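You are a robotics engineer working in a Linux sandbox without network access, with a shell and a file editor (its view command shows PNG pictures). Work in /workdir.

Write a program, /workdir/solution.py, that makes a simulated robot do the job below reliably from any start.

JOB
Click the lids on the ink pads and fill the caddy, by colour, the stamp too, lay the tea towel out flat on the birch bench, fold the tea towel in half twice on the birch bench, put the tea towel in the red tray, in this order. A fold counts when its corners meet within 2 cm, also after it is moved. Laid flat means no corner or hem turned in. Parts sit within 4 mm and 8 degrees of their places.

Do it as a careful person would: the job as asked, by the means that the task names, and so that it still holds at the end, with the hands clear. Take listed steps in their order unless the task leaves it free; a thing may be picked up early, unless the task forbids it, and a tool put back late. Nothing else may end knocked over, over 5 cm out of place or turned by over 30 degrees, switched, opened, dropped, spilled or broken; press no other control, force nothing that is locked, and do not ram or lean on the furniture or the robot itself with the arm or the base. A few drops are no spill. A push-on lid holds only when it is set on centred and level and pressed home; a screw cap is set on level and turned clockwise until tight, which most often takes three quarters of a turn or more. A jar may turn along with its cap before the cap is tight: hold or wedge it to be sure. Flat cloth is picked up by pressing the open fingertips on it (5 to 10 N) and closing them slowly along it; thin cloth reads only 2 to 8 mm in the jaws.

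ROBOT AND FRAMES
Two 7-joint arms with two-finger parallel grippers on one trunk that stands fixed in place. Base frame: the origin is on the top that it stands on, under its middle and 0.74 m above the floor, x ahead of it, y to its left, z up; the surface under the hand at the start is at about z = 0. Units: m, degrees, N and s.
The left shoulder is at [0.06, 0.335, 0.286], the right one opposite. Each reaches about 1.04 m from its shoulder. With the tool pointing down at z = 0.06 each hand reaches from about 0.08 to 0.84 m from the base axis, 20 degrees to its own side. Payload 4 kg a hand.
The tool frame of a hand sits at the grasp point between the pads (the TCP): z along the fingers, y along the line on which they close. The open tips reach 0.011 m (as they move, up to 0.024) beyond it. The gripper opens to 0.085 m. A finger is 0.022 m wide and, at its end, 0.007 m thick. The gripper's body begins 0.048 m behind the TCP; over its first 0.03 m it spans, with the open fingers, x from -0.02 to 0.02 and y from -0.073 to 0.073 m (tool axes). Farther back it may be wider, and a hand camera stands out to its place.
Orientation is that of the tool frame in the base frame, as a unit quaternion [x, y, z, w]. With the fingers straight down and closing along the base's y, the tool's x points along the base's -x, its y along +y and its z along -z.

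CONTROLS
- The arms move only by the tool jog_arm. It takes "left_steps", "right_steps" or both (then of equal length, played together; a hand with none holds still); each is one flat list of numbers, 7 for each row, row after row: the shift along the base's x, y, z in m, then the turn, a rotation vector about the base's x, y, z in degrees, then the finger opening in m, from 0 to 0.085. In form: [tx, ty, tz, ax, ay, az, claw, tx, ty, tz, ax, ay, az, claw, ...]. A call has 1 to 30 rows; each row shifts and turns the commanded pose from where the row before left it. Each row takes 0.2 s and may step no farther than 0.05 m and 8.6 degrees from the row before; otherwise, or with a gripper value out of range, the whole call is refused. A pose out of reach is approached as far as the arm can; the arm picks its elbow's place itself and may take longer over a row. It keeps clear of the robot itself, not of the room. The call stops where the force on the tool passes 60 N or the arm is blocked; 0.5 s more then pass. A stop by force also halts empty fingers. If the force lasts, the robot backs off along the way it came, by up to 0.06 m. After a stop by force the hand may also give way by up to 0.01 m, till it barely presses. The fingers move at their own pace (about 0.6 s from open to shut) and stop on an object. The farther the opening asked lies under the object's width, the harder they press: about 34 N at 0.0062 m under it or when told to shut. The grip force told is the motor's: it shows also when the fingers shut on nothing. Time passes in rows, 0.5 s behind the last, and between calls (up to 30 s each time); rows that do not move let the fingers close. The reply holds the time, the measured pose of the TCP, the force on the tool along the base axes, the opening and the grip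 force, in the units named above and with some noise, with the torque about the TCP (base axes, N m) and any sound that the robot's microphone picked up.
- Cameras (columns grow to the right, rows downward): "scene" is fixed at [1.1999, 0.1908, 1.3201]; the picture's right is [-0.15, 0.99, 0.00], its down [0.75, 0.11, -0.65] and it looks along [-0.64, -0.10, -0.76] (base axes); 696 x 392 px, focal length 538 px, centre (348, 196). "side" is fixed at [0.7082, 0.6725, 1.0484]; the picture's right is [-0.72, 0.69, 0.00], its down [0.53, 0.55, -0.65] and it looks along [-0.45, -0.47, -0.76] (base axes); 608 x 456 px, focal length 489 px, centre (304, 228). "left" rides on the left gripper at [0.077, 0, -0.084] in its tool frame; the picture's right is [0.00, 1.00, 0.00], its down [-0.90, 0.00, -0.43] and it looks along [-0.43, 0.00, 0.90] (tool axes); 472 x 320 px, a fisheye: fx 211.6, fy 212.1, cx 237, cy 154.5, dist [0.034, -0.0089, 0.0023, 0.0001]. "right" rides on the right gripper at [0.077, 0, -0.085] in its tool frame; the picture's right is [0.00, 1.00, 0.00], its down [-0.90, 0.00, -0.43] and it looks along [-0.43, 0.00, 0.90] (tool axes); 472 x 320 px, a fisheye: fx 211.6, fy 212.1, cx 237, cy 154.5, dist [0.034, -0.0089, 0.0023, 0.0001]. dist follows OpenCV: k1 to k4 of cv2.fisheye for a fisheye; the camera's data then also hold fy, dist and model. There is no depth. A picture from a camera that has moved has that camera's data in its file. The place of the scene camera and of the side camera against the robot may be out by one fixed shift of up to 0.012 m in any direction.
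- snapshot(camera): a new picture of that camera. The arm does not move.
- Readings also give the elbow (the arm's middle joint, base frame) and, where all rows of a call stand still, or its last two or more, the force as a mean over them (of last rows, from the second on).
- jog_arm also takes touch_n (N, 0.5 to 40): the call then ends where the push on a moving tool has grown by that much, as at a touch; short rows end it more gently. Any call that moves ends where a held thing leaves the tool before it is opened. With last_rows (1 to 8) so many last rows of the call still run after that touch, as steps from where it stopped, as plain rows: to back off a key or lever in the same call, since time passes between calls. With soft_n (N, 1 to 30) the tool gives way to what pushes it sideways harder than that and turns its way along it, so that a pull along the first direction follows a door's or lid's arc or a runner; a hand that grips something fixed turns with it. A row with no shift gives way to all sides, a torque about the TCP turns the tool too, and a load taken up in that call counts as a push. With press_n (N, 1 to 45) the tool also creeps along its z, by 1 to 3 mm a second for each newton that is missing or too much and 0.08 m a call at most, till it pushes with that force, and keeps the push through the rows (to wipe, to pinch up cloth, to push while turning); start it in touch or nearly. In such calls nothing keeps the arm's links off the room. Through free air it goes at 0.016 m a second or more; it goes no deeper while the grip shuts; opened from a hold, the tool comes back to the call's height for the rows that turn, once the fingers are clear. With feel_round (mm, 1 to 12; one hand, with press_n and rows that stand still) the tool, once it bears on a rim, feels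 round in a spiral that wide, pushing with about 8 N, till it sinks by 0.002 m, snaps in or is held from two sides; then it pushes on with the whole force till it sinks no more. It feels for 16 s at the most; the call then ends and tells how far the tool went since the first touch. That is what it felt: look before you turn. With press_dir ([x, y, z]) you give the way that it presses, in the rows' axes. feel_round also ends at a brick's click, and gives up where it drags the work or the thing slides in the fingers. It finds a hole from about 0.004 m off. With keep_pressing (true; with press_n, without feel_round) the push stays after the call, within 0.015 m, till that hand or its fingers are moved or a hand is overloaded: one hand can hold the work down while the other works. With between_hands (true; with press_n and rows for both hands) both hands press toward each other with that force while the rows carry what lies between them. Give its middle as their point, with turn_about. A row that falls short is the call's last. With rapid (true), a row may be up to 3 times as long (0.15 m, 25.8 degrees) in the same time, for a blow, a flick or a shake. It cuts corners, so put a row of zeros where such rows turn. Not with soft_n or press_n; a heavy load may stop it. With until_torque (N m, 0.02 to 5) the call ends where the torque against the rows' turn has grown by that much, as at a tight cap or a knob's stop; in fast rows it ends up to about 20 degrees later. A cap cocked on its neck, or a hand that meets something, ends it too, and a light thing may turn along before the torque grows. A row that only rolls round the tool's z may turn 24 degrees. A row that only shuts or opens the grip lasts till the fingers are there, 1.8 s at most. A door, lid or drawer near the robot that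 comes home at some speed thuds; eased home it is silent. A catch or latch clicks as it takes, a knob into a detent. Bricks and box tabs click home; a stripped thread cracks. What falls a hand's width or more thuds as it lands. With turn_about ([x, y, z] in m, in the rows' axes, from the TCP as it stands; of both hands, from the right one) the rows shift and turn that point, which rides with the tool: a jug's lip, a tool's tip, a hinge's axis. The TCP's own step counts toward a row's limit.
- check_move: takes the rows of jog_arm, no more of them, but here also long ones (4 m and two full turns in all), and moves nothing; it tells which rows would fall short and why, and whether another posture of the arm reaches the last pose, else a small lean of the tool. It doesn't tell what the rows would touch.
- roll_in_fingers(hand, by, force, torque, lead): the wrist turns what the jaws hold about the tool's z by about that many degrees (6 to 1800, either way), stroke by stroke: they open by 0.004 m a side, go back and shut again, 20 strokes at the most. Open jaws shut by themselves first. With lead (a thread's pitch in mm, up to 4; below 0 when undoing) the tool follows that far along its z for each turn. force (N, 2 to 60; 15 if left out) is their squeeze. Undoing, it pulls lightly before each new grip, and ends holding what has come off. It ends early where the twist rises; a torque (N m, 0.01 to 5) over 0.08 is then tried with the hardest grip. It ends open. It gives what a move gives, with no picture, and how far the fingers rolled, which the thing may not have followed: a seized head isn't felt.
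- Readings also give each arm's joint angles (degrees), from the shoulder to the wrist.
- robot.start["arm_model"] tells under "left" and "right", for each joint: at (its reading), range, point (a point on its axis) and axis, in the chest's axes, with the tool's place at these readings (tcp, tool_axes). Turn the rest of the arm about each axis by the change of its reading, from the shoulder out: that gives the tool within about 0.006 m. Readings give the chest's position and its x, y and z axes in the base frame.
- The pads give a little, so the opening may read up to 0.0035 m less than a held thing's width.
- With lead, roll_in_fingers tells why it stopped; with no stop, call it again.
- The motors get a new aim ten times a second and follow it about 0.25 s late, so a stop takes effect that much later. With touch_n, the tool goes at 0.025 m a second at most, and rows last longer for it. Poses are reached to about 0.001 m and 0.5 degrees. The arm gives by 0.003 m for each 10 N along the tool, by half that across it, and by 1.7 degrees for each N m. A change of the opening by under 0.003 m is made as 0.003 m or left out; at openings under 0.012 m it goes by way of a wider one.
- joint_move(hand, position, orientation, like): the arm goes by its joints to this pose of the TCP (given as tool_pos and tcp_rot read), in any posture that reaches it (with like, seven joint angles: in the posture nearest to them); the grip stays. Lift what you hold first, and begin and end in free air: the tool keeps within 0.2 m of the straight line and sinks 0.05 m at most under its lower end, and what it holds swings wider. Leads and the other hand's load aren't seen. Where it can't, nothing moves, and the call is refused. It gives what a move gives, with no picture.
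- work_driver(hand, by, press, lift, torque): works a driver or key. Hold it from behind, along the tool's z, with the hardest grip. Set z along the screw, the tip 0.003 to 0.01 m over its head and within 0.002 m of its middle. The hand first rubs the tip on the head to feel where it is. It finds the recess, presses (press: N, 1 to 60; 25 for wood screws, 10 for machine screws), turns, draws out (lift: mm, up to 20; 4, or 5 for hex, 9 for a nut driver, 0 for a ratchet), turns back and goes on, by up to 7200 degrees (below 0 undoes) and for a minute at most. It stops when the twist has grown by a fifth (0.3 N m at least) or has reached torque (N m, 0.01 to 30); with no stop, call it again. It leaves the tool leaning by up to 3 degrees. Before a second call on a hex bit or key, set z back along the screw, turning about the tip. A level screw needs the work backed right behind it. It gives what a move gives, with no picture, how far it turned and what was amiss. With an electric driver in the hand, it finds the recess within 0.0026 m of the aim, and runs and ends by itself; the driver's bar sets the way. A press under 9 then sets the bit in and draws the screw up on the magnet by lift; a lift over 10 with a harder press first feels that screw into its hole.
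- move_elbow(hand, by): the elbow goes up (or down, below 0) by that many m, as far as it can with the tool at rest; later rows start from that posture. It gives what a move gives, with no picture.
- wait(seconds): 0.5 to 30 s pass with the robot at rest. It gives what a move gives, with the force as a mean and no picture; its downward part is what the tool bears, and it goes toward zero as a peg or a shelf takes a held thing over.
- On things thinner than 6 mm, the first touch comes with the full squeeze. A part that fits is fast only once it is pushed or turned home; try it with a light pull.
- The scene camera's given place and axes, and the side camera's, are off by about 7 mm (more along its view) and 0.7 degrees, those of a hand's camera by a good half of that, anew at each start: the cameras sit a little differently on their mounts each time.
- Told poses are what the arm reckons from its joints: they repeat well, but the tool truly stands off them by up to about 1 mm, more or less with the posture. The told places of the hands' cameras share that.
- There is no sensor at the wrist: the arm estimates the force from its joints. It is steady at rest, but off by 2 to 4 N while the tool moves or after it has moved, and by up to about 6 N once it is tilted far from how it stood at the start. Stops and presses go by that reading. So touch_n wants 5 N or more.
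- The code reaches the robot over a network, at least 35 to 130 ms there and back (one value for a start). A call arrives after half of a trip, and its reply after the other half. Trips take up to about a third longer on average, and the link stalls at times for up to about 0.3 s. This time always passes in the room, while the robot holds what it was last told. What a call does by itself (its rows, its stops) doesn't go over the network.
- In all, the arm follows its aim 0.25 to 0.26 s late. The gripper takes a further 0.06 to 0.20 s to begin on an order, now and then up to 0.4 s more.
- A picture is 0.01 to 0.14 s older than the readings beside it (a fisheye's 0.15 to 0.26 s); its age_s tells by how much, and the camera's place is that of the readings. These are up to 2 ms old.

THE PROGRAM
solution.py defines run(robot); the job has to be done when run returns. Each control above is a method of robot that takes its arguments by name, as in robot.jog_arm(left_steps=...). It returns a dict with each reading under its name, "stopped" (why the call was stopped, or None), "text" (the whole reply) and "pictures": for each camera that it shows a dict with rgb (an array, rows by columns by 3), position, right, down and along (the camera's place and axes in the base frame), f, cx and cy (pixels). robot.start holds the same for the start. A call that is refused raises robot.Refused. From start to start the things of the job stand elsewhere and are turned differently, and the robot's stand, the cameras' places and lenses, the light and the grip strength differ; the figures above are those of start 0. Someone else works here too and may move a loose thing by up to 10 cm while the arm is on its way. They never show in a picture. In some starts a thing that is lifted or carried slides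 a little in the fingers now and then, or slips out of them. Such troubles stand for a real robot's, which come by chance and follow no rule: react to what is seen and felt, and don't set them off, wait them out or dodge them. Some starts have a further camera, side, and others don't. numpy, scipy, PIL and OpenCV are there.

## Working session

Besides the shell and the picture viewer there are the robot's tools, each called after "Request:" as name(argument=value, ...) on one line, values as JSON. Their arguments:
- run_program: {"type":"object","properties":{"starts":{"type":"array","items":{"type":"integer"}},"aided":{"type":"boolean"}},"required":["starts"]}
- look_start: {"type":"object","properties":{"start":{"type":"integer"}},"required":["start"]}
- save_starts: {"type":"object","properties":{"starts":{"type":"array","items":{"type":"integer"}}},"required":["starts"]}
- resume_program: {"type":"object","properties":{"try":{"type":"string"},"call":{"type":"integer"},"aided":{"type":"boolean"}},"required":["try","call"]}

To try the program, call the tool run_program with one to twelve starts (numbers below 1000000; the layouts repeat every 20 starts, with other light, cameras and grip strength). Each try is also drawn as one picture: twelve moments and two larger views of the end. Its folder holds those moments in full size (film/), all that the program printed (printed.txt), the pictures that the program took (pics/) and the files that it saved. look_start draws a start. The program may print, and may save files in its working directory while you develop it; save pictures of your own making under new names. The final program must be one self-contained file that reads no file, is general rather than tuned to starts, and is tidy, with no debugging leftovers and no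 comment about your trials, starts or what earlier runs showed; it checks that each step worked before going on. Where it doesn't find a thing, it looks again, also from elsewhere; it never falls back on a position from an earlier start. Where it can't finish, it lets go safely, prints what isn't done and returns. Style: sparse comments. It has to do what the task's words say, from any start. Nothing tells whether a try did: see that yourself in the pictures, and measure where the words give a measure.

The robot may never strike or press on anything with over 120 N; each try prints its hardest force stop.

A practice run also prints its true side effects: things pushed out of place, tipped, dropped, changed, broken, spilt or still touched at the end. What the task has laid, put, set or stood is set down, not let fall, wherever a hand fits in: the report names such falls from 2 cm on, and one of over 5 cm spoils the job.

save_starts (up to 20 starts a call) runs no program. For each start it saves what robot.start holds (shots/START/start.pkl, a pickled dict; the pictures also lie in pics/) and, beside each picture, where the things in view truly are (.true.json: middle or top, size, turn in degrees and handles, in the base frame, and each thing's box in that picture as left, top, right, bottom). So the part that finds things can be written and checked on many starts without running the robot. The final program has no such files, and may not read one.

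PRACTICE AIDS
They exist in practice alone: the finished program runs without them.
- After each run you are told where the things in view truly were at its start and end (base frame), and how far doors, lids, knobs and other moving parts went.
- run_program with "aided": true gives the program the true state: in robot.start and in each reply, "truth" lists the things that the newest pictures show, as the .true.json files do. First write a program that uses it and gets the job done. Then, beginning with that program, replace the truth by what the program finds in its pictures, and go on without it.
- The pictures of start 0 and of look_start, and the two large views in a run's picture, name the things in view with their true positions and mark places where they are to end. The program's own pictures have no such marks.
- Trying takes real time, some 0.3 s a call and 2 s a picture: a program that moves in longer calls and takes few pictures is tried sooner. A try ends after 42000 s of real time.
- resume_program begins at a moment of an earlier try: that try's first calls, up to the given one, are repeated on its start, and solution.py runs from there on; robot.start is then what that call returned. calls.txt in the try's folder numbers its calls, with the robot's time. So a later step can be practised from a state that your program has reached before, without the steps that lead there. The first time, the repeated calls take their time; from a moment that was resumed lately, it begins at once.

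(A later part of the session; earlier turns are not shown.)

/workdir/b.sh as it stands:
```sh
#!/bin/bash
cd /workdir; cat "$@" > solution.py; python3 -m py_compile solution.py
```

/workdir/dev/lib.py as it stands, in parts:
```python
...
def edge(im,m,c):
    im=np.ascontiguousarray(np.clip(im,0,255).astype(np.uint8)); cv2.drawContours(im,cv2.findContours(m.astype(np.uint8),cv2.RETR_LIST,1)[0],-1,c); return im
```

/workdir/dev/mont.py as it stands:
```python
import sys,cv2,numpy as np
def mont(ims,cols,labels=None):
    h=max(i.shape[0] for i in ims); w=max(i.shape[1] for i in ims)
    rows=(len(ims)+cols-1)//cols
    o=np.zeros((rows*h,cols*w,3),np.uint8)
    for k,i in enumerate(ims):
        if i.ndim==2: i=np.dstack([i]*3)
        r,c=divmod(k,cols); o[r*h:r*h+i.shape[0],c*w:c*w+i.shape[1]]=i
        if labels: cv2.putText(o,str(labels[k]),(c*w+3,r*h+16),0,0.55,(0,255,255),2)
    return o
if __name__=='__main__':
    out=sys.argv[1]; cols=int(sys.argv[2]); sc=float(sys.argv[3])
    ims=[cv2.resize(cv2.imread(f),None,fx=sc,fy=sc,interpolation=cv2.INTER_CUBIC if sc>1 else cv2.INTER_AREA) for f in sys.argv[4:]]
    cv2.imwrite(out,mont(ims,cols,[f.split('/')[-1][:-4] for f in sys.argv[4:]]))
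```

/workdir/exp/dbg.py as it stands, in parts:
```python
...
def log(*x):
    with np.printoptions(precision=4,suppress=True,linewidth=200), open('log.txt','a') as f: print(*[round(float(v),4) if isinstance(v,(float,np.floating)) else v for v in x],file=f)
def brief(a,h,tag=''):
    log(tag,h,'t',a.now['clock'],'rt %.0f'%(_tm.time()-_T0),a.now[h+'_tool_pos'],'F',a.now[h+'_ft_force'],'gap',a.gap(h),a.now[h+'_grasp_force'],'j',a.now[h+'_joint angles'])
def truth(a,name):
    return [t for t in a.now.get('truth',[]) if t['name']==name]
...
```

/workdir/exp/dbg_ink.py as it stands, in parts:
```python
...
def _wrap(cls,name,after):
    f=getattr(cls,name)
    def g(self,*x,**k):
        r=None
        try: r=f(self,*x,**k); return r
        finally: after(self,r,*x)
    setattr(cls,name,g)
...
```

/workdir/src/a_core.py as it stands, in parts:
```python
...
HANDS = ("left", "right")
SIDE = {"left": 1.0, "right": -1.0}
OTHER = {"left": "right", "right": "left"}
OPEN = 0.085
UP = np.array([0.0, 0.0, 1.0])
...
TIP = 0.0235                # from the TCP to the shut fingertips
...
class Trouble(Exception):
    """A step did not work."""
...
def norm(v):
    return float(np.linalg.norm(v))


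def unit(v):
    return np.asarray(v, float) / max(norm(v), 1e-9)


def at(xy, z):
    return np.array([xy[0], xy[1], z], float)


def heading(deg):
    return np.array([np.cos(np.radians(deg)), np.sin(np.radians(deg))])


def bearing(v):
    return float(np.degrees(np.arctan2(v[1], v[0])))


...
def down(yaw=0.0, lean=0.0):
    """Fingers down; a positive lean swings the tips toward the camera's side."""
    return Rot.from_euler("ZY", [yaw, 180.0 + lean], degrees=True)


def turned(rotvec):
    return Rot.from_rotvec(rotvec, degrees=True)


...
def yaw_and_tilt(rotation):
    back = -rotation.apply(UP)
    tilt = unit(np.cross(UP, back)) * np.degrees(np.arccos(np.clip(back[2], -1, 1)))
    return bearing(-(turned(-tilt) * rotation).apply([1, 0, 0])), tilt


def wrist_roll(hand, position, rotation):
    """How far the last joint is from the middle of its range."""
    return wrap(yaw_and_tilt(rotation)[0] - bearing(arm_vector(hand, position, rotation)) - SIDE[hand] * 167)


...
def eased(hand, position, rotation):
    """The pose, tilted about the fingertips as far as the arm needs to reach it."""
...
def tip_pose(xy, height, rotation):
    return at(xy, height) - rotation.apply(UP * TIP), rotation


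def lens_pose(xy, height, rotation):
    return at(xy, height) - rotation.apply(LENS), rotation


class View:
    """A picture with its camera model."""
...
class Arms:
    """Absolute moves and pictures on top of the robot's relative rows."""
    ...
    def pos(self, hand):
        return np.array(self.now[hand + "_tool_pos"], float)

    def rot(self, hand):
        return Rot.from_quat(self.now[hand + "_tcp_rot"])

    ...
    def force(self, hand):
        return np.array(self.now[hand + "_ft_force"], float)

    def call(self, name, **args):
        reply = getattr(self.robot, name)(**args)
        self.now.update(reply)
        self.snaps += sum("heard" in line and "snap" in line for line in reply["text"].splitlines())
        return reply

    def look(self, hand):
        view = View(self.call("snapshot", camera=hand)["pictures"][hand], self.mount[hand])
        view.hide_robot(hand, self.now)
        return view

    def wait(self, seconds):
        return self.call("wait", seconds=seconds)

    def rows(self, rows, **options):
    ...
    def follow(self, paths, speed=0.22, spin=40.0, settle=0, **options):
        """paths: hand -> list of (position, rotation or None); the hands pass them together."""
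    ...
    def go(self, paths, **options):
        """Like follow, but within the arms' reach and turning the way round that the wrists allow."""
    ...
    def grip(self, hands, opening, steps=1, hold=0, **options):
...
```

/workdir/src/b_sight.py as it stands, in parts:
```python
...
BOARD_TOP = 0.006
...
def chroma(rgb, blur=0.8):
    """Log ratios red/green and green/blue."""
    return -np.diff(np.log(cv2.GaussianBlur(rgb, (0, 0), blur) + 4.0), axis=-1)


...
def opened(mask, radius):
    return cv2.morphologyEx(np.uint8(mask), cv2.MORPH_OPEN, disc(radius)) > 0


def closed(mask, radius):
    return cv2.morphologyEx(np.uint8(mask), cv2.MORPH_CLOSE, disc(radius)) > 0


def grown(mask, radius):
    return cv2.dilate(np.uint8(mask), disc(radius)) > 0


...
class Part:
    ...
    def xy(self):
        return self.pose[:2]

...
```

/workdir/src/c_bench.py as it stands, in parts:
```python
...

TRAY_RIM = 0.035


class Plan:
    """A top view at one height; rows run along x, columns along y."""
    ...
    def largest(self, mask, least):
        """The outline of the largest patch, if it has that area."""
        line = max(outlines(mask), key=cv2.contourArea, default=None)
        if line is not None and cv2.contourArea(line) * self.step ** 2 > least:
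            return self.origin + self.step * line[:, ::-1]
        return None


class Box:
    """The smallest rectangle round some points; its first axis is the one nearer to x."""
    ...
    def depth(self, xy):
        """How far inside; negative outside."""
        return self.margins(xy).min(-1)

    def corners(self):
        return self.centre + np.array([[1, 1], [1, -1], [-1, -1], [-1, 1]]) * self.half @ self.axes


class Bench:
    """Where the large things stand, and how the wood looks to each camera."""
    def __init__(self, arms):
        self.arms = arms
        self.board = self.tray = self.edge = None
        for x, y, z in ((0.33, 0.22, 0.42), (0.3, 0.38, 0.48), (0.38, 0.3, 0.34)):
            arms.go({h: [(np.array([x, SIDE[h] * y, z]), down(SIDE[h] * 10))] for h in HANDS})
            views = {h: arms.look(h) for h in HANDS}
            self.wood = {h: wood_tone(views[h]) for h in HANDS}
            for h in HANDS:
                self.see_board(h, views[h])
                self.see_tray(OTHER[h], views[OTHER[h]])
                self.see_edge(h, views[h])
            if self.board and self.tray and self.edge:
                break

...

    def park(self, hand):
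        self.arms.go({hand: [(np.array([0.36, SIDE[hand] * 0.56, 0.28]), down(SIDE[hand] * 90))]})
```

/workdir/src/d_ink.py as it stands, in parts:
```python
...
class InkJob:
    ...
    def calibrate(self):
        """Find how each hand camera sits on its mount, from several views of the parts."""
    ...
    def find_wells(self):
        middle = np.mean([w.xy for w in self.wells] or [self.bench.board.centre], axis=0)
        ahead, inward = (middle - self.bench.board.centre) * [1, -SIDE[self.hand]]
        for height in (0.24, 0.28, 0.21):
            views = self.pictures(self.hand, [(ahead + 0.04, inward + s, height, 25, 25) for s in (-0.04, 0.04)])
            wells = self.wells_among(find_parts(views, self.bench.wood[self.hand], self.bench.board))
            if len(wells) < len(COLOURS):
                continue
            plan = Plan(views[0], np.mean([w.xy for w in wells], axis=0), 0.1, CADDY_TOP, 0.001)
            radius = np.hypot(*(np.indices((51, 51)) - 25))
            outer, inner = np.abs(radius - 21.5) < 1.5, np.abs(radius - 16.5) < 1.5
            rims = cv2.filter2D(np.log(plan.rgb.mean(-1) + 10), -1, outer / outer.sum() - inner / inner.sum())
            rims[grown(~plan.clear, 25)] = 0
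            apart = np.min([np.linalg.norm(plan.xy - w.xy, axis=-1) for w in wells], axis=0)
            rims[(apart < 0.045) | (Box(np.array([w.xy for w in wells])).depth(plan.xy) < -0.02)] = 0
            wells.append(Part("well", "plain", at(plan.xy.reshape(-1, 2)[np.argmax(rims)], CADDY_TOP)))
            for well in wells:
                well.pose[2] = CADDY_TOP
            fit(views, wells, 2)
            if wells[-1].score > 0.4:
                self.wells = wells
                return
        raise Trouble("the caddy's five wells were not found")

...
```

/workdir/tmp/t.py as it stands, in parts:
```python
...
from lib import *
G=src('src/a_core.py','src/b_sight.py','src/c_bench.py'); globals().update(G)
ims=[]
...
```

```bash
cd /workdir && grep -E "stretch|laid|pinch|!!" runs/008_start2/log.txt | cut -c1-170; grep -E "pinch|hang|!!" runs/013_start2/log.txt | cut -c1-170; ls runs/018_start0 | grep -v pkl; cat runs/018_start0/printed.txt | tail -3; du -sh runs
```

```text
pinch 8.1s left t 52.8 rt 70 [0.3113, 0.1221, 0.0265] F [0.8, 0.9, 7.4] gap 0.0051 4.7 []
stretch left t 58.6 rt 107 [0.2495, 0.21, 0.2997] F [0.7, -0.2, -0.8] gap 0.0029 36.1 []
stretch right t 58.6 rt 107 [0.2493, -0.2892, 0.2995] F [-0.6, 1.8, -2.0] gap 0.0019 35.6 []
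  TOWEL stretch [[0.251, 0.226, 0.276], [0.266, 0.073, 0.079], [0.249, -0.304, 0.288], [0.235, -0.102, 0.022]] 0.17 0.29 {}
pinch 4.3s left t 73.9 rt 205 [0.2769, -0.0773, 0.0243] F [1.0, 3.7, 8.8] gap 0.0024 36.1 []
stretch left t 80.1 rt 242 [0.4201, 0.1494, 0.4469] F [2.0, -1.7, -0.5] gap 0.0024 35.6 ["stopped in row 9 (right hand): the force on the tool changed by as much as was a
stretch right t 80.1 rt 242 [0.4202, -0.1494, 0.4495] F [-0.1, 1.8, 0.0] gap 0.0019 36.1 ["stopped in row 9 (right hand): the force on the tool changed by as much as was 
laid left t 85.7 rt 276 [0.1506, 0.1457, 0.0398] F [2.2, 0.0, 1.1] gap 0.0024 35.7 []
laid right t 85.7 rt 276 [0.1503, -0.1462, 0.0407] F [-0.2, -2.0, -0.7] gap 0.0019 35.9 []
  TOWEL laid [[0.541, 0.197, 0.005], [0.543, -0.129, 0.023], [0.139, -0.156, 0.031], [0.136, 0.157, 0.018]] 0.91 0.031 {}
pinch left t 102.3 rt 43 [0.3317, 0.1617, 0.026] F [0.7, -1.3, 6.6] gap 0.0067 4.1 []
pinch right t 102.3 rt 43 [0.3453, -0.136, 0.0261] F [-1.6, 1.3, 7.8] gap 0.0024 31.1 []
  TOWEL f1_pinch [[0.522, 0.198, 0.006], [0.527, -0.127, 0.023], [0.147, -0.169, 0.001], [0.13, 0.167, 0.002]] 0.9 0.023 {}
hang left t 106.4 rt 62 [0.5669, 0.1727, 0.2597] F [-1.2, -1.6, 0.1] gap 0.0024 36.1 []
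hang right t 106.4 rt 62 [0.5801, -0.127, 0.2607] F [-0.1, -0.3, -1.8] gap 0.0024 30.8 []
  TOWEL f1_hang [[0.58, 0.194, 0.032], [0.603, -0.124, 0.043], [0.578, -0.144, 0.036], [0.57, 0.19, 0.033]] 0.09 0.25 {}
   !! 114.6 jog_arm ['left hand out of reach, approached as far as the arm can: row 15 (row 15: joint 4 at its end (1 is at the shoulder); short by 0.011 m and 1.0 degree
   !! 121.2 jog_arm ['left hand out of reach, approached as far as the arm can: row 1 (row 1: joint 4 at its end (1 is at the shoulder); short by 0.009 m and 0.0 degrees)
pinch left t 132.6 rt 160 [0.3439, 0.0207, 0.0271] F [5.5, 0.6, 7.1] gap 0.0024 35.8 []
pinch right t 132.6 rt 160 [0.5146, 0.0249, 0.027] F [-3.0, -2.7, 6.7] gap 0.0045 35.5 []
  TOWEL f2_pinch [[0.534, 0.155, 0.01], [0.542, -0.101, 0.024], [0.547, -0.122, 0.002], [0.523, 0.171, 0.003]] 0.43 0.024 {}
hang left t 135.6 rt 184 [0.3439, -0.1154, 0.2139] F [4.7, 0.3, 0.0] gap 0.0024 35.9 []
hang right t 135.6 rt 184 [0.5156, -0.1133, 0.2099] F [-2.6, 0.3, -0.7] gap 0.0045 35.9 []
  TOWEL f2_hang [[0.548, -0.088, 0.076], [0.538, -0.15, 0.063], [0.537, -0.132, 0.032], [0.518, -0.085, 0.034]] 0.1 0.207 {}
   !! 142.2 jog_arm ['right hand out of reach, approached as far as the arm can: row 4 (row 4: joint 4 at its end (1 is at the shoulder); short by 0.009 m and 0.0 degrees
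calls.txt
film
film.png
log.txt
pics
printed.txt
solution.py
  File "solution.py", line 923, in run
    raise Trouble("wells still empty: " + ", ".join(w.colour for w in self.wells if w.colour not in self.filled))
<run_path>.Trouble: wells still empty: green
460M	runs
```

```bash
cd /workdir && df -h . | tail -1 && python3 - <<'E'
s=open('src/c_bench.py').read()
s=s.replace("""        self.board = self.tray = self.edge = None
""","""        self.board = self.caddy = self.tray = self.edge = None
""")
s=s.replace("""    def corners(self):
        return self.centre + np.array([[1, 1], [1, -1], [-1, -1], [-1, 1]]) * self.half @ self.axes
""","""    def corners(self, margin=0.0):
        return self.centre + QUADRANTS * (self.half + margin) @ self.axes
""")
s=s.replace("""TRAY_RIM = 0.035
""","""TRAY_RIM = 0.035
QUADRANTS = np.array([[1, 1], [1, -1], [-1, -1], [-1, 1]])  # far left, far right, near right, near left
""")
s=s.replace("""    def park(self, hand):""","""    def obstacles(self):
        \"\"\"The corners and the height of each.\"\"\"
        things = [(self.board, 0.004, BOARD_TOP), (self.caddy, 0.044, 0.04), (self.tray, 0.006, TRAY_RIM)]
        return [(box.corners(margin), top) for box, margin, top in things if box]

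    def lane(self):
        \"\"\"The least and the greatest y of the bare stretch in the middle.\"\"\"
        sides = [corners[:, 1] for corners, _ in self.obstacles()]
        return (max([y.max() for y in sides if y.mean() < 0], default=-0.3),
                min([y.min() for y in sides if y.mean() > 0], default=0.3))

    def park(self, hand):""")
open('src/c_bench.py','w').write(s)
s=open('src/d_ink.py').read()
s=s.replace("""                self.wells = wells
                return""","""                self.wells = wells
                self.bench.caddy = Box(np.array([w.xy for w in wells]))
                return""")
open('src/d_ink.py','w').write(s)
E
cat > src/e_cloth.py <<'E'


# ---------------------------------------------------------------- seeing the towel

TOWEL = np.array([0.43, 0.335])


def across(v):
    return np.array([-v[1], v[0]])


def cloth_in(plan, wood, bare):
    a, b = np.moveaxis(chroma(plan.rgb) - wood, -1, 0)
    return ((b + a / 2 < -0.09) | (np.abs(a) > 0.17)) & bare


class Cloth:
    """The towel as it shows against the bare bench; views: hand -> View."""

    def __init__(self, bench, views, z=0.003):
        masks, ranges = [], []
        for hand, view in views.items():
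            plan = Plan(view, (bench.edge - 0.25, 0.0), (0.27, 0.4), z, 0.0015)
            bare = np.uint8(plan.clear & (plan.xy[..., 0] < bench.edge))
            for corners, top in bench.obstacles():
                hull = np.r_[corners, view.pos[:2] + (corners - view.pos[:2]) * (view.pos[2] - z) / (view.pos[2] - top)]
                cv2.fillConvexPoly(bare, cv2.convexHull(np.int32((hull - plan.origin)[:, ::-1] / plan.step)), 0)
            masks.append(cloth_in(plan, bench.wood[hand], bare > 0))
            ranges.append(np.linalg.norm(plan.xy - view.pos[:2], axis=-1) + (bare == 0))
        self.seen = np.min(ranges, axis=0) < 1
        mask = opened(closed(np.choose(np.argmin(ranges, axis=0), masks), 2), 1)
        self.line = plan.largest(mask, 0.002)
        if self.line is None:
            raise Trouble("the tea towel is not in sight")
        cells = np.int32(np.round((self.line - plan.origin) / plan.step))
        self.mask = cv2.fillPoly(np.zeros(mask.shape, np.uint8), [cells[:, ::-1]], 1) > 0
        self.hem = self.line[~grown(~self.seen, 3)[tuple(cells.T)]]
        self.points, self.cell = plan.xy[self.mask], plan.step ** 2
        self.area = len(self.points) * self.cell
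        self.box = Box(self.line)

    def near(self, xy, radius):
        return self.points[np.linalg.norm(self.points - xy, axis=1) < radius]

    def tip(self, outward):
        """The point farthest that way."""
        reach = self.line @ outward
        tip = self.line[reach > reach.max() - 0.003].mean(0)
        return tip + outward * (reach.max() - tip @ outward)

    def shows(self, xy):
        """Is this a true end of the cloth, rather than the end of the view?"""
        return bool(np.any(np.linalg.norm(self.hem - xy, axis=1) < 0.004))

    def corner(self, quadrant):
        """Where the hems beside that corner would meet, and how much cloth is missing there."""
        axes = self.box.axes * np.array(quadrant)[:, None]
        outward = unit(axes.sum(0))
        own = (self.hem - self.tip(outward)) @ axes.T
        lines = []
        for k in (0, 1):
            side = own[(own[:, k] > -0.11) & (own[:, k] < -0.02) & (own[:, 1 - k] > np.maximum(own[:, k], -0.04))]
            if len(side) < 12:
                raise Trouble("a corner of the tea towel is hidden")
            dx, dy, x, y = cv2.fitLine(np.float32(side * 1000), cv2.DIST_HUBER, 1.5, 0.01, 0.01).ravel()
            lines.append((-dy, dx, (dx * y - dy * x) / 1000))
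        lines = np.array(lines)
        meeting = np.linalg.lstsq(lines[:, :2], lines[:, 2], rcond=None)[0] @ axes
        return self.tip(outward) + meeting, float(meeting @ outward)

    def straddle(self, tip, depth, inward=None):
        """A pinch across a tip with both fingers on the bench: its spot, the way into the cloth, its opening."""
        near = self.near(tip, 0.06) - tip
        inward = unit(near.mean(0)) if inward is None else inward
        along, aside = near @ inward, near @ across(inward)
        band = aside[along < along.min() + depth + 0.011]
        spot = tip + inward * (along.min() + depth) + across(inward) * (band.min() + band.max()) / 2
        return spot, inward, float(np.clip(np.ptp(band) + 0.012, 0.045, OPEN))
E
cat > src/f_towel.py <<'E'


# ---------------------------------------------------------------- handling the towel

def facing(inward, lean=(0.0, 0.0)):
    """Fingers down with the camera on that side; the wrist leans by so many degrees toward x and y."""
    return turned(np.cross(UP, at(lean, 0.0))) * down(bearing(inward) + 180)


class TowelJob:
    def __init__(self, arms, bench):
        if bench.edge is None or bench.tray is None:
            raise Trouble("the bench's edge or the red tray is not in sight")
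        self.arms, self.bench = arms, bench
        self.holding = set()

    @property
    def middle(self):
        low, high = self.bench.lane()
        spare = max((high - low - TOWEL[1]) / 2 - 0.03, 0.0)
        return float(np.clip(0.0, (low + high) / 2 - spare, (low + high) / 2 + spare))

    def spot(self, back, aside):
        """So far from the bench's front edge and from the middle of the lane."""
        return np.array([self.bench.edge - back, self.middle + aside])

    # Looking

    def see(self, stations, z=0.003):
        """stations: hand -> pose; hands that hold nothing look from there."""
        self.arms.go({h: [pose] for h, pose in stations.items()}, settle=1)
        return Cloth(self.bench, {h: self.arms.look(h) for h in stations}, z)

    def overview(self, centre, height=0.38, z=0.003):
        for hand in HANDS:
            self.arms.claw[hand] = OPEN
        return self.see({h: lens_pose(centre + [0, SIDE[h] * 0.11], height, down(SIDE[h] * 90, 8)) for h in HANDS}, z)

    def aside(self, hand):
        return tip_pose(self.spot(0.15, SIDE[hand] * 0.33), 0.22, down(SIDE[hand] * 45))

    # Handling

    def carry(self, paths, **options):
        """Move, and notice if the cloth has left a hand."""
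        reply = self.arms.go(paths, **options)
        lost = {h for h in self.holding if self.arms.gap(h) < 0.0007}
        self.holding -= lost
        if lost:
            raise Trouble("the tea towel is not in the fingers")
        if reply["stopped"] and "touch_n" not in options:
            raise Trouble("a move with the tea towel was stopped")

    def pinch(self, grips):
        """grips: hand -> spot, rotation, opening."""
        arms = self.arms
        for hand, (_, _, opening) in grips.items():
            arms.claw[hand] = opening
        for height, speed in ((0.07, 0.22), (0.006, 0.08)):
            poses = {h: eased(h, *tip_pose(spot, height, rotation)) for h, (spot, rotation, _) in grips.items()}
            paths = {h: [(p + UP * 0.6 * abs(r.apply([0, arms.claw[h], 0])[2]), r)] for h, (p, r) in poses.items()}
            (arms.go if height > 0.01 else arms.follow)(paths, speed=speed)
        arms.rows({h: [np.r_[np.zeros(6), g] for g in [arms.claw[h]] * 5 + [0.0] * 2] for h in grips}, press_n=7)
        for hand in grips:
            arms.claw[hand] = 0.0
        if any(arms.now[h + "_grasp_force"] < 15 for h in grips):
            arms.wait(0.5)
        self.holding |= set(grips)
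        self.carry({h: [(arms.aim[h][0] + UP * 0.03, None)] for h in grips})

    def release(self, hands, opening=0.04):
        self.arms.grip(hands, opening)
        self.holding -= set(hands)
        self.arms.follow({h: [(self.arms.aim[h][0] + UP * 0.06, None)] for h in hands}, speed=0.12)

    def tips(self, hand):
        return self.arms.pos(hand) + self.arms.rot(hand).apply(UP * TIP)

    def stretch(self, most):
        """Draw the hands apart till the cloth between them is taut; tells how far apart they are."""
        gap = self.tips("left") - self.tips("right")
        step = unit(gap) * (most - norm(gap)) / 2
        self.carry({h: [(self.arms.aim[h][0] + SIDE[h] * step, None)] for h in HANDS}, touch_n=5, speed=0.02)
        return norm(self.tips("left") - self.tips("right"))

    def put_down(self):
        hands = sorted(self.holding)
        if hands:
            self.arms.go({h: [tip_pose(self.spot(0.22, SIDE[h] * 0.09 * len(hands) - SIDE[h] * 0.09), 0.05, down(SIDE[h] * 20))
                              if h in hands else self.aside(h)] for h in HANDS}, speed=0.15)
            self.release(hands)

    # Spreading

    def take_heap(self):
        cloth = self.overview(self.spot(0.23, 0.02))
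        ends = [cloth.straddle(cloth.tip(heading(angle)), 0.025) for angle in range(0, 360, 20)]

        def merit(end):
            room = min(-Box(corners).depth(end[0]) for corners, top in self.bench.obstacles() if top > 0.01)
            room = min(room, self.bench.edge + 0.02 - end[0][0], end[0][0] - 0.08)
            return norm(end[0] - cloth.points.mean(0)) + 3 * min(room, 0.065)

        spot, inward, opening = max(ends, key=merit)
        hand = "left" if spot[1] < -0.03 else "right"
        self.arms.go({OTHER[hand]: [self.aside(OTHER[hand])]})
        self.pinch({hand: (spot, self.turn_for(hand, spot, inward), min(opening, 0.065))})
        return hand

    @staticmethod
    def turn_for(hand, spot, inward):
        roll = abs(wrist_roll(hand, at(spot, TIP), facing(inward)))
        return facing(inward if roll < 155 else -inward)

    def take_lowest(self, holder):
        """Let the towel hang, trail its lowest tip on the bench and pinch that; tells how far it trailed."""
        taker, side = OTHER[holder], SIDE[holder]
        path = [tip_pose(self.spot(back, side * y), z, down(side * 150)) for back, y, z in (
            (0.2, 0.0, 0.33), (0.1, -0.02, 0.54), (0.05, -0.02, 0.54), (0.27, 0.03, 0.37), (0.38, 0.06, 0.24))]
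        self.carry({holder: path[:2], taker: [self.aside(taker)] * 2})
        self.carry({holder: path[2:]}, speed=0.2)
        outward = unit((path[2][0] - path[-1][0])[:2])
        self.arms.claw[taker] = OPEN
        tip = self.spot(0.1, -side * 0.01)
        for height in (0.3, 0.24, 0.24):
            above = tip
            cloth = self.see({taker: lens_pose(above + [0.01, 0], height, down(-side * 30, 10))})
            tip = cloth.tip(outward)
            if cloth.shows(tip) and norm(tip - above) < 0.08:
                break
        spot, inward, opening = cloth.straddle(tip, 0.019)
        self.pinch({taker: (spot, self.turn_for(taker, spot, inward), opening)})
        return norm(tip - self.tips(holder)[:2])

    def take_diagonal(self):
        holder = self.take_heap()
        for turn in range(5):
            if self.take_lowest(holder) > 0.3 and turn:
                return
            taker = OTHER[holder]
            self.carry({h: [tip_pose(self.spot(back, SIDE[h] * y), z, down(SIDE[h] * 120))]
                        for h, back, y, z in ((taker, 0.15, 0.04, 0.33), (holder, 0.33, 0.1, 0.15))})
            self.release([holder], 0.06)
            self.arms.go({holder: [tip_pose(self.spot(0.25, SIDE[holder] * 0.25), 0.25, down(SIDE[holder] * 90))]})
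            holder = taker
        raise Trouble("two opposite corners of the tea towel were not found")

    def both(self, stops, half, yaw, **options):
        """Carry with the hands side by side through stops of distance from the edge, height and lean."""
        self.carry({h: [tip_pose(self.spot(back, SIDE[h] * half), z, turned([0, lean, 0]) * down(SIDE[h] * yaw))
                        for back, z, lean in stops] for h in HANDS}, **options)

    def take_short_hem(self):
        """From the diagonal: lay the two free corners out and change one hand over to a neighbour of the other."""
        self.both([(0.28, 0.3, 0)], 0.21, 90)
        span = self.stretch(0.52)
        if span < 0.455:
            raise Trouble("the hands do not hold opposite corners")
        self.both([(0.35, 0.27, 0), (0.15, 0.07, 0), (0.07, 0.055, 0)], span / 2 - 0.006, 90)
        views = {h: self.arms.look(h) for h in HANDS}
        free = "left"
        kept = OTHER[free]
        self.carry({free: [tip_pose(self.spot(0.07, SIDE[free] * 0.17), 0.04, down(SIDE[free] * 90))]})
        self.release([free], OPEN)
        cloth = self.see({free: lens_pose(self.spot(0.27, SIDE[kept] * 0.04), 0.27, down(SIDE[free] * 170, 15))})
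        tip = cloth.tip(heading(180 - SIDE[kept] * 22))
        if abs(norm(tip - self.tips(kept)[:2]) - TOWEL[1] + 0.035) > 0.05:
            raise Trouble("the tea towel's next corner does not show")
        spot, inward, opening = cloth.straddle(tip, 0.016)
        self.pinch({free: (spot, self.turn_for(free, spot, inward), opening)})

    def lay_out(self):
        """Held by a short hem: let it hang and draw it over the bench's edge."""
        self.both([(0.17, 0.22, 0), (0.13, 0.44, 0)], 0.125, 135)
        span = self.stretch(TOWEL[1] + 0.005)
        if not -0.085 < span - TOWEL[1] < 0.0:
            raise Trouble("the hands do not hold a short hem")
        self.both([(-0.045, 0.43, -20), (-0.045, 0.31, -10), (0.255, 0.06, 0), (0.415, 0.016, 12)], span / 2 - 0.003, 135)
        self.release(HANDS)

    def spread(self):
        self.take_diagonal()
        self.take_short_hem()
        self.lay_out()
        return self.overview(self.spot(0.225, 0.0))
E
cat > exp/dbg_towel.py <<'E'

def towel(a,tag):
    t=truth(a,'tea towel')
    log(tag,'c',_C[0],'t',a.now['clock'],*([(np.array(t[0]['own_corners'])*1000).round().astype(int).tolist(),t[0].get('lies_open'),t[0].get('top_z')] if t else []))
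_cloth_in=cloth_in; _PL=[]
def cloth_in(plan,*x):
    _PL.append(plan); return _cloth_in(plan,*x)
def _drawn(s,r,bench,views,*x):
    P=_PL[-len(views):]; del _PL[:]
    k=np.argmin([np.linalg.norm(p.xy-v.pos[:2],axis=-1)+~p.clear for p,v in zip(P,views.values())],0)
    im=np.ascontiguousarray(np.choose(k[...,None],[p.rgb for p in P]).astype(np.uint8)[...,::-1])
    if getattr(s,'mask',None) is not None: cv2.drawContours(im,cv2.findContours(np.uint8(s.mask),0,1)[0],-1,(255,0,255))
    for t in truth(bench.arms,'tea towel'):
        for i,c in enumerate(t['own_corners']):
            u=tuple(int(q) for q in ((np.array(c[:2])-P[0].origin)/P[0].step)[::-1]); cv2.circle(im,u,3,(0,0,0)); cv2.putText(im,str(i),(u[0]+5,u[1]),0,0.5,(0,0,0))
    cv2.imwrite('f%04d_plan.jpg'%_C[0],im); towel(bench.arms,' see')
_wrap(Cloth,'__init__',_drawn)
def scene(a,tag):
    v=a.call('snapshot',camera='scene')['pictures']['scene']; cv2.imwrite('f%04d_%s.jpg'%(_C[0],tag),v['rgb'][-360:,80:613,::-1]); towel(a,' '+tag)
_wrap(TowelJob,'pinch',lambda s,r,g:log(' pinch c',_C[0],[(h[0],np.round(p*1000).tolist(),round(yaw_and_tilt(q)[0]),round(o*1000),s.arms.gap(h)) for h,(p,q,o) in g.items()]))
_wrap(TowelJob,'stretch',lambda s,r,m:(log(' stretch',r,[s.arms.gap(h) for h in HANDS],s.arms.force('left')),scene(s.arms,'stretch')))
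_wrap(TowelJob,'take_lowest',lambda s,r,h:log('LOWEST',h,r))
E
cat > exp/r_t1.py <<'E'
def run(robot):
    a=Arms(robot); b=Bench(a); i=InkJob(a,b); i.calibrate(); i.find_wells()
    log('STATE',repr(dict(mount={h:m.tolist() for h,m in a.mount.items()},wood={h:m.tolist() for h,m in b.wood.items()},edge=float(b.edge),**{k:getattr(b,k).corners().tolist() for k in('board','caddy','tray')})))
    t=TowelJob(a,b)
    try:
        c=t.spread(); log('FLAT',c.area/TOWEL.prod(),c.box.half*2,[c.corner(q) for q in QUADRANTS])
    except Trouble as e: log('TROUBLE',e); scene(a,'trouble')
E
cat > bt.sh <<'E'
#!/bin/bash
cd /workdir; ./b.sh src/[a-f]_*.py exp/dbg.py exp/dbg_ink.py exp/dbg_towel.py "$@"
E
chmod +x bt.sh; ./bt.sh exp/r_t1.py; rm -rf runs/00[2-4]* runs/00[67]* runs/009* runs/01[01256]_*
```

```text
/dev/vda        252G  1.9G   80G   3% /
```

Request:
run_program(starts=[0,11,15], aided=true)

```text
start 0: the program ran to its end; ended at 215 s after 106 calls; force stops 0; side effects: none; picture: runs/019_start0/film.png
truly, at the start (base frame, m): round ink pad middle [0.352, -0.387, 0.02], turned 90.0 degrees; round ink pad middle [0.413, -0.222, 0.02], turned -4.0 degrees; round ink pad middle [0.511, -0.285, 0.02], turned -11.0 degrees; round ink pad middle [0.349, -0.221, 0.02], turned -155.0 degrees; star stamp middle [0.41, -0.331, 0.031], turned 76.0 degrees; ink pad lid middle [0.472, -0.229, 0.014], turned 96.0 degrees; ink pad lid middle [0.418, -0.428, 0.014], turned -73.0 degrees; ink pad lid middle [0.352, -0.315, 0.014], turned -90.0 degrees; ink pad lid middle [0.523, -0.5, 0.008], turned -140.0 degrees; tea towel middle [0.275, 0.039, 0.023], its own corners [[0.381, 0.094, 0.001], [0.293, 0.033, 0.001], [0.182, 0.112, 0.001], [0.245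, 0.072, 0.019]], 17% lying open; birch bench top [0.165, 0.03, 0.0], turned 90.0 degrees; towel tray top [0.301, 0.362, 0.004], turned 81.0 degrees; red tray middle [0.301, 0.362, 0.018], turned 81.0 degrees; ink board middle [0.36, -0.315, 0.003], turned 90.0 degrees; ink caddy middle [0.258, -0.315, 0.013], turned 90.0 degrees
truly, at the end (base frame, m): round ink pad middle [0.352, -0.387, 0.02], turned 90.0 degrees; round ink pad middle [0.413, -0.222, 0.02], turned -4.0 degrees; round ink pad middle [0.511, -0.285, 0.02], turned -11.0 degrees; round ink pad middle [0.349, -0.221, 0.02], turned -155.0 degrees; star stamp middle [0.41, -0.331, 0.031], turned 76.0 degrees; ink pad lid middle [0.472, -0.229, 0.014], turned 96.0 degrees; ink pad lid middle [0.418, -0.428, 0.014], turned -73.0 degrees; ink pad lid middle [0.352, -0.315, 0.014], turned -90.0 degrees; ink pad lid middle [0.523, -0.5, 0.008], turned -140.0 degrees; tea towel middle [0.336, 0.012, 0.002], its own corners [[0.123, -0.156, 0.01], [0.116, 0.16, 0.002], [0.541, 0.191, 0.006], [0.541, -0.134, 0.013]], 95% lying open; birch bench top [0.165, 0.03, 0.0], turned 90.0 degrees; towel tray top [0.301, 0.362, 0.004], turned 81.0 degrees; ink caddy middle [0.258, -0.315, 0.013], turned 90.0 degrees; ink board middle [0.36, -0.315, 0.003], turned 90.0 degrees; red tray middle [0.301, 0.362, 0.018], turned 81.0 degrees

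start 11: the program ran to its end; ended at 77 s after 46 calls; force stops 0; side effects: towel is still touched; picture: runs/019_start11/film.png
truly, at the start (base frame, m): round ink pad middle [0.345, -0.393, 0.02], turned -172.0 degrees; round ink pad middle [0.408, -0.196, 0.018], turned -162.0 degrees; round ink pad middle [0.484, -0.315, 0.02], turned 90.0 degrees; round ink pad middle [0.357, -0.264, 0.02], turned 3.0 degrees; star stamp middle [0.418, -0.315, 0.031], turned 90.0 degrees; ink pad lid middle [0.505, -0.206, 0.014], turned 121.0 degrees; ink pad lid middle [0.418, -0.387, 0.014], turned -90.0 degrees; ink pad lid middle [0.352, -0.315, 0.014], turned -90.0 degrees; ink pad lid middle [0.482, -0.43, 0.013], turned 125.0 degrees; tea towel middle [0.352, 0.021, 0.022], its own corners [[0.455, 0.097, 0.001], [0.362, 0.045, 0.001], [0.251, 0.071, 0.001], [0.42, -0.04, 0.001]], 20% lying open; birch bench top [0.165, 0.03, 0.0], turned 90.0 degrees; towel tray top [0.353, 0.378, 0.004], turned 84.0 degrees; ink board middle [0.36, -0.315, 0.003], turned 90.0 degrees; ink caddy middle [0.258, -0.315, 0.013], turned 90.0 degrees; red tray middle [0.353, 0.378, 0.018], turned 84.0 degrees
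truly, at the end (base frame, m): round ink pad middle [0.345, -0.393, 0.02], turned -172.0 degrees; round ink pad middle [0.408, -0.196, 0.018], turned -162.0 degrees; round ink pad middle [0.484, -0.315, 0.02], turned 90.0 degrees; round ink pad middle [0.357, -0.264, 0.02], turned 3.0 degrees; star stamp middle [0.418, -0.315, 0.031], turned 90.0 degrees; ink pad lid middle [0.505, -0.206, 0.014], turned 121.0 degrees; ink pad lid middle [0.418, -0.387, 0.014], turned -90.0 degrees; ink pad lid middle [0.352, -0.315, 0.014], turned -90.0 degrees; ink pad lid middle [0.482, -0.43, 0.013], turned 125.0 degrees; tea towel middle [0.219, -0.063, 0.08], its own corners [[0.197, -0.056, 0.226], [0.188, -0.114, 0.001], [0.368, -0.041, 0.001], [0.195, -0.089, 0.001]], 18% lying open; birch bench top [0.165, 0.03, 0.0], turned 90.0 degrees; towel tray top [0.353, 0.378, 0.004], turned 84.0 degrees; ink board middle [0.36, -0.315, 0.003], turned 90.0 degrees; ink caddy middle [0.258, -0.315, 0.013], turned 90.0 degrees

start 15: the program ran to its end; ended at 165 s after 82 calls; force stops 0; side effects: towel is still touched; picture: runs/019_start15/film.png
truly, at the start (base frame, m): round ink pad middle [0.353, -0.373, 0.02], turned 64.0 degrees; round ink pad middle [0.418, -0.243, 0.02], turned 90.0 degrees; round ink pad middle [0.495, -0.302, 0.02], turned -62.0 degrees; round ink pad middle [0.352, -0.213, 0.02], turned 147.0 degrees; star stamp middle [0.418, -0.315, 0.031], turned 90.0 degrees; ink pad lid middle [0.484, -0.243, 0.014], turned -90.0 degrees; ink pad lid middle [0.418, -0.387, 0.014], turned -90.0 degrees; ink pad lid middle [0.352, -0.315, 0.014], turned -90.0 degrees; ink pad lid middle [0.484, -0.387, 0.014], turned -90.0 degrees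; tea towel middle [0.31, 0.11, 0.02], its own corners [[0.449, 0.163, 0.001], [0.331, 0.117, 0.001], [0.223, 0.192, 0.001], [0.212, 0.045, 0.016]], 18% lying open; birch bench top [0.165, 0.03, 0.0], turned 90.0 degrees; towel tray top [0.351, 0.345, 0.004], turned 118.0 degrees; ink board middle [0.36, -0.315, 0.003], turned 90.0 degrees; red tray middle [0.351, 0.345, 0.018], turned 118.0 degrees; ink caddy middle [0.258, -0.315, 0.013], turned 90.0 degrees
truly, at the end (base frame, m): round ink pad middle [0.353, -0.373, 0.02], turned 64.0 degrees; round ink pad middle [0.418, -0.243, 0.02], turned 90.0 degrees; round ink pad middle [0.495, -0.302, 0.02], turned -62.0 degrees; round ink pad middle [0.352, -0.213, 0.02], turned 147.0 degrees; star stamp middle [0.418, -0.315, 0.031], turned 90.0 degrees; ink pad lid middle [0.484, -0.243, 0.014], turned -90.0 degrees; ink pad lid middle [0.418, -0.387, 0.014], turned -90.0 degrees; ink pad lid middle [0.352, -0.315, 0.014], turned -90.0 degrees; ink pad lid middle [0.484, -0.387, 0.014], turned -90.0 degrees; tea towel middle [0.224, 0.004, 0.083], its own corners [[0.313, -0.048, 0.001], [0.323, -0.032, 0.056], [0.174, 0.052, 0.212], [0.169, 0.048, 0.059]], 12% lying open; birch bench top [0.165, 0.03, 0.0], turned 90.0 degrees; towel tray top [0.351, 0.345, 0.004], turned 118.0 degrees; ink board middle [0.36, -0.315, 0.003], turned 90.0 degrees; ink caddy middle [0.258, -0.315, 0.013], turned 90.0 degrees; red tray middle [0.351, 0.345, 0.018], turned 118.0 degrees
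```

```bash
cd /workdir; cat > dev/tl.sh <<'E'
#!/bin/bash
# towel log of a run dir, without the see lines unless $2
cd /workdir; echo "== $1"; grep -vE "^(mount|wells|STATE|SURVEY| check|  hold|  lower|  press|   miss)" runs/$1/log.txt | grep -vE "^ ${2:-see} " | sed 's/, /,/g' | cut -c1-${3:-170}
E
chmod +x dev/tl.sh; for s in 0 11 15; do dev/tl.sh 019_start$s xx; done; python3 dev/mont.py tmp/a.png 5 0.62 runs/019_start0/f*.jpg  runs/019_start11/f*.jpg runs/019_start15/f*.jpg
```

```text
== 019_start0
 see c 28 t 49.5 [[381,94,1],[293,33,1],[182,112,1],[245,72,19]] 0.17 0.063
 pinch c 33 [('r',[394.0,44.0],-25,65,0.0029)]
 see c 37 t 73.0 [[201,-57,234],[173,-87,33],[386,46,1],[192,12,1]] 0.19 0.29
 pinch c 41 [('l',[367.0,34.0],31,57,0.0025)]
LOWEST right 0.235
 see c 49 t 98.9 [[379,-77,3],[230,-11,3],[151,75,250],[297,62,11]] 0.2 0.261
 see c 51 t 100.5 [[379,-77,3],[230,-11,3],[151,75,250],[297,62,11]] 0.2 0.261
 pinch c 55 [('r',[362.0,-69.0],-26,60,0.0032)]
LOWEST left 0.2479
 see c 63 t 126.2 [[156,-72,241],[209,-4,1],[408,82,4],[245,-58,1]] 0.23 0.258
 pinch c 68 [('l',[407.0,43.0],32,85,0.0036)]
LOWEST right 0.2666
 see c 76 t 157.4 [[498,-13,11],[290,32,1],[160,69,246],[209,52,1]] 0.22 0.251
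 pinch c 80 [('r',[481.0,-6.0],-20,45,0.0022)]
LOWEST left 0.3344
 stretch 0.5194 [0.0036,0.0022] [-2.  -2.6 -0.8]
 stretch c 83 t 171.3 [[271,-276,305],[274,-81,55],[272,277,305],[284,92,83]] 0.13 0.311
 see c 91 t 183.4 [[481,-270,66],[252,-77,2],[429,200,10],[307,92,1]] 0.52 0.073
 pinch c 96 [('l',[268.0,-76.0],-169,68,0.0025)]
 stretch 0.2896 [0.0022,0.0022] [-2.2 -2.1  0.1]
 stretch c 99 t 202.6 [[410,-158,451],[410,157,451],[428,163,36],[429,-153,57]] 0.09 0.457
 see c 105 t 214.2 [[123,-156,10],[116,160,2],[541,191,6],[541,-134,13]] 0.95 0.016
TROUBLE a corner of the tea towel is hidden
 trouble c 106 t 214.2 [[123,-156,10],[116,160,2],[541,191,6],[541,-134,13]] 0.95 0.016
== 019_start11
 see c 28 t 46.0 [[455,97,1],[362,45,1],[251,71,1],[420,-40,1]] 0.2 0.069
 pinch c 33 [('r',[473.0,67.0],-128,65,0.0029)]
 see c 37 t 66.8 [[197,-56,226],[188,-114,1],[368,-41,1],[195,-89,1]] 0.18 0.272
 see c 39 t 69.0 [[197,-56,226],[188,-114,1],[368,-41,1],[195,-89,1]] 0.18 0.272
 see c 41 t 70.5 [[197,-56,226],[188,-114,1],[368,-41,1],[195,-89,1]] 0.18 0.272
 pinch c 45 [('l',[539.0,-120.0],54,63,0.0)]
LOWEST right None
TROUBLE the tea towel is not in the fingers
 trouble c 46 t 77.3 [[197,-56,226],[188,-114,1],[368,-41,1],[195,-89,1]] 0.18 0.272
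== 019_start15
 see c 28 t 46.1 [[449,163,1],[331,117,1],[223,192,1],[212,45,16]] 0.18 0.06
 pinch c 34 [('r',[432.0,140.0],31,65,0.0037)]
 see c 38 t 76.2 [[165,-80,270],[153,-10,1],[382,-12,1],[258,-74,6]] 0.18 0.277
 pinch c 42 [('l',[368.0,13.0],-12,78,0.0025)]
LOWEST right 0.2186
 see c 50 t 102.1 [[459,-20,4],[399,77,1],[160,57,248],[233,-3,1]] 0.22 0.26
 pinch c 54 [('r',[439.0,-35.0],-3,56,0.0028)]
LOWEST left 0.2935
 see c 62 t 127.6 [[170,-78,255],[158,15,1],[422,23,1],[306,-26,1]] 0.24 0.261
 pinch c 67 [('l',[448.0,-37.0],7,85,0.004)]
LOWEST right 0.2931
 see c 75 t 154.7 [[295,-47,1],[347,-29,1],[174,52,212],[169,47,58]] 0.13 0.258
 see c 77 t 156.2 [[295,-47,1],[347,-29,1],[173,52,212],[169,46,59]] 0.13 0.258
 pinch c 81 [('r',[328.0,-32.0],1,85,0.0003)]
LOWEST left None
TROUBLE the tea towel is not in the fingers
 trouble c 82 t 164.4 [[313,-48,1],[324,-32,56],[174,52,212],[169,48,59]] 0.12 0.258
```

View /workdir/tmp/a.png

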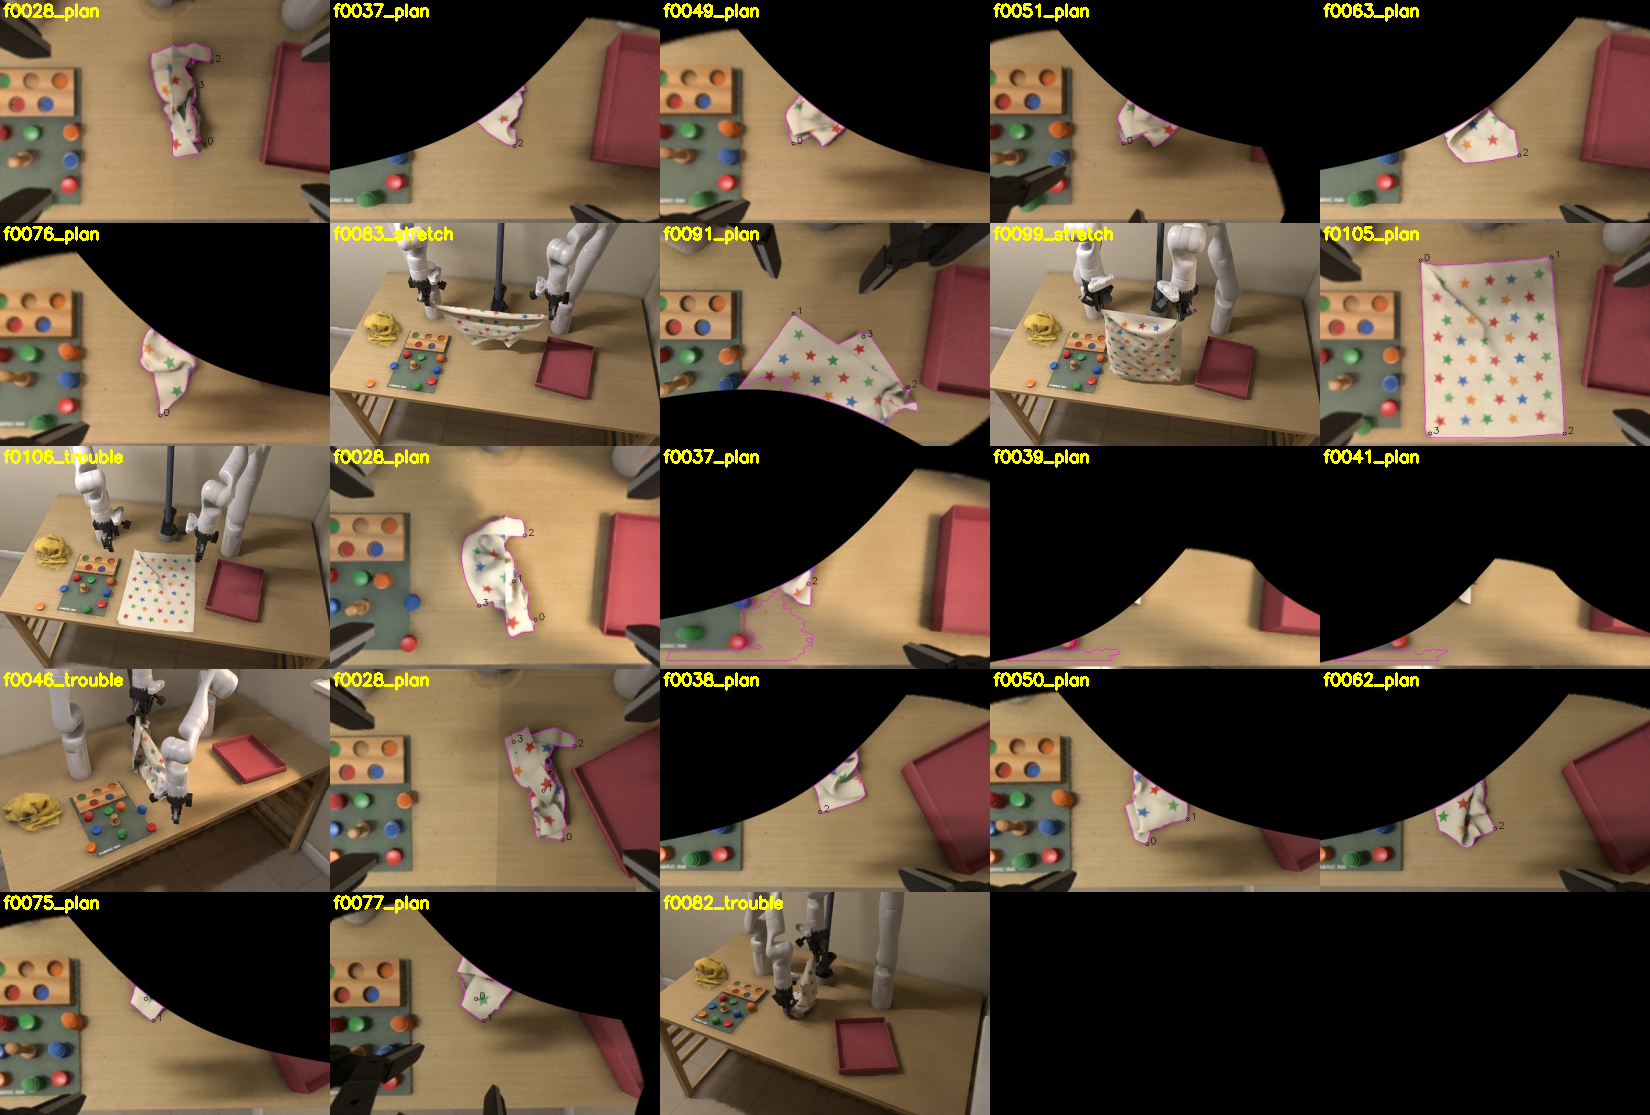

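```bash
cd /workdir && ls runs/019_start0/film; sed -n 33,64p runs/019_start0/calls.txt | cut -c1-80; cat > exp/res.py <<'E'

def restore(robot,S):
    a=Arms(robot); b=Bench.__new__(Bench); b.arms=a
    a.mount={h:np.array(m) for h,m in S['mount'].items()}; b.wood={h:np.array(m) for h,m in S['wood'].items()}; b.edge=S['edge']
    for k in('board','caddy','tray'): setattr(b,k,Box(np.array(S[k])))
    t=TowelJob(a,b); t.holding={h for h in HANDS if a.claw[h]==0 and a.gap(h)>0.0007}
    log('STATE',repr(S)); _C[0]=CALL
    return a,b,t
E
cat > br.sh <<'E'
#!/bin/bash
# br.sh RUN CALL script
cd /workdir; (echo; echo "CALL=$2"; grep -m1 ^STATE runs/$1/log.txt | sed 's/^STATE /STATE=/') > tmp/state.py; ./bt.sh exp/res.py tmp/state.py $3
E
chmod +x br.sh
cat > exp/x.py <<'E'
def run(robot):
    a,b,t=restore(robot,STATE); holder='left'; taker='right'; side=1
    scene(a,'start')
    path = [tip_pose(t.spot(back, side * y), z, down(side * 150)) for back, y, z in ((0.2, 0.0, 0.33), (0.1, -0.02, 0.54), (0.05, -0.02, 0.54), (0.27, 0.03, 0.37), (0.38, 0.06, 0.24))]
    t.carry({holder: path[:2], taker: [t.aside(taker)] * 2}); scene(a,'hang')
    Z=[0,0,0,0]
    a.rows({holder:np.array([[0,0,-0.12]+Z,[0]*7,[0,0,0.12]+Z,[0]*7]*2)},rapid=True); scene(a,'shake')
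    for p in path[2:]:
        t.carry({holder:[p]},speed=0.2); scene(a,'trail')
E
./br.sh 019_start0 45 exp/x.py
```

```text
00_0s.png
01_19s.png
02_33s.png
03_49s.png
04_66s.png
05_86s.png
06_99s.png
07_123s.png
08_155s.png
09_183s.png
10_203s.png
11_215s.png
33 60.7 s jog_arm
34 66.2 s jog_arm
35 70.4 s jog_arm
36 73.0 s jog_arm
37 73.2 s snapshot
38 75.0 s jog_arm
39 76.6 s jog_arm
40 79.8 s jog_arm
41 81.1 s jog_arm
42 84.2 s jog_arm
43 85.6 s jog_arm
44 87.0 s jog_arm
45 88.9 s jog_arm
46 91.9 s jog_arm
47 96.3 s jog_arm
48 98.9 s jog_arm
49 99.0 s snapshot
50 100.5 s jog_arm
51 100.7 s snapshot
52 102.0 s jog_arm
53 103.4 s jog_arm
54 107.2 s jog_arm
55 108.4 s jog_arm
56 111.5 s jog_arm
57 112.8 s jog_arm
58 114.0 s jog_arm
59 116.0 s jog_arm
60 119.2 s jog_arm
61 123.4 s jog_arm
62 126.2 s jog_arm
63 126.3 s snapshot
64 128.2 s jog_arm
```

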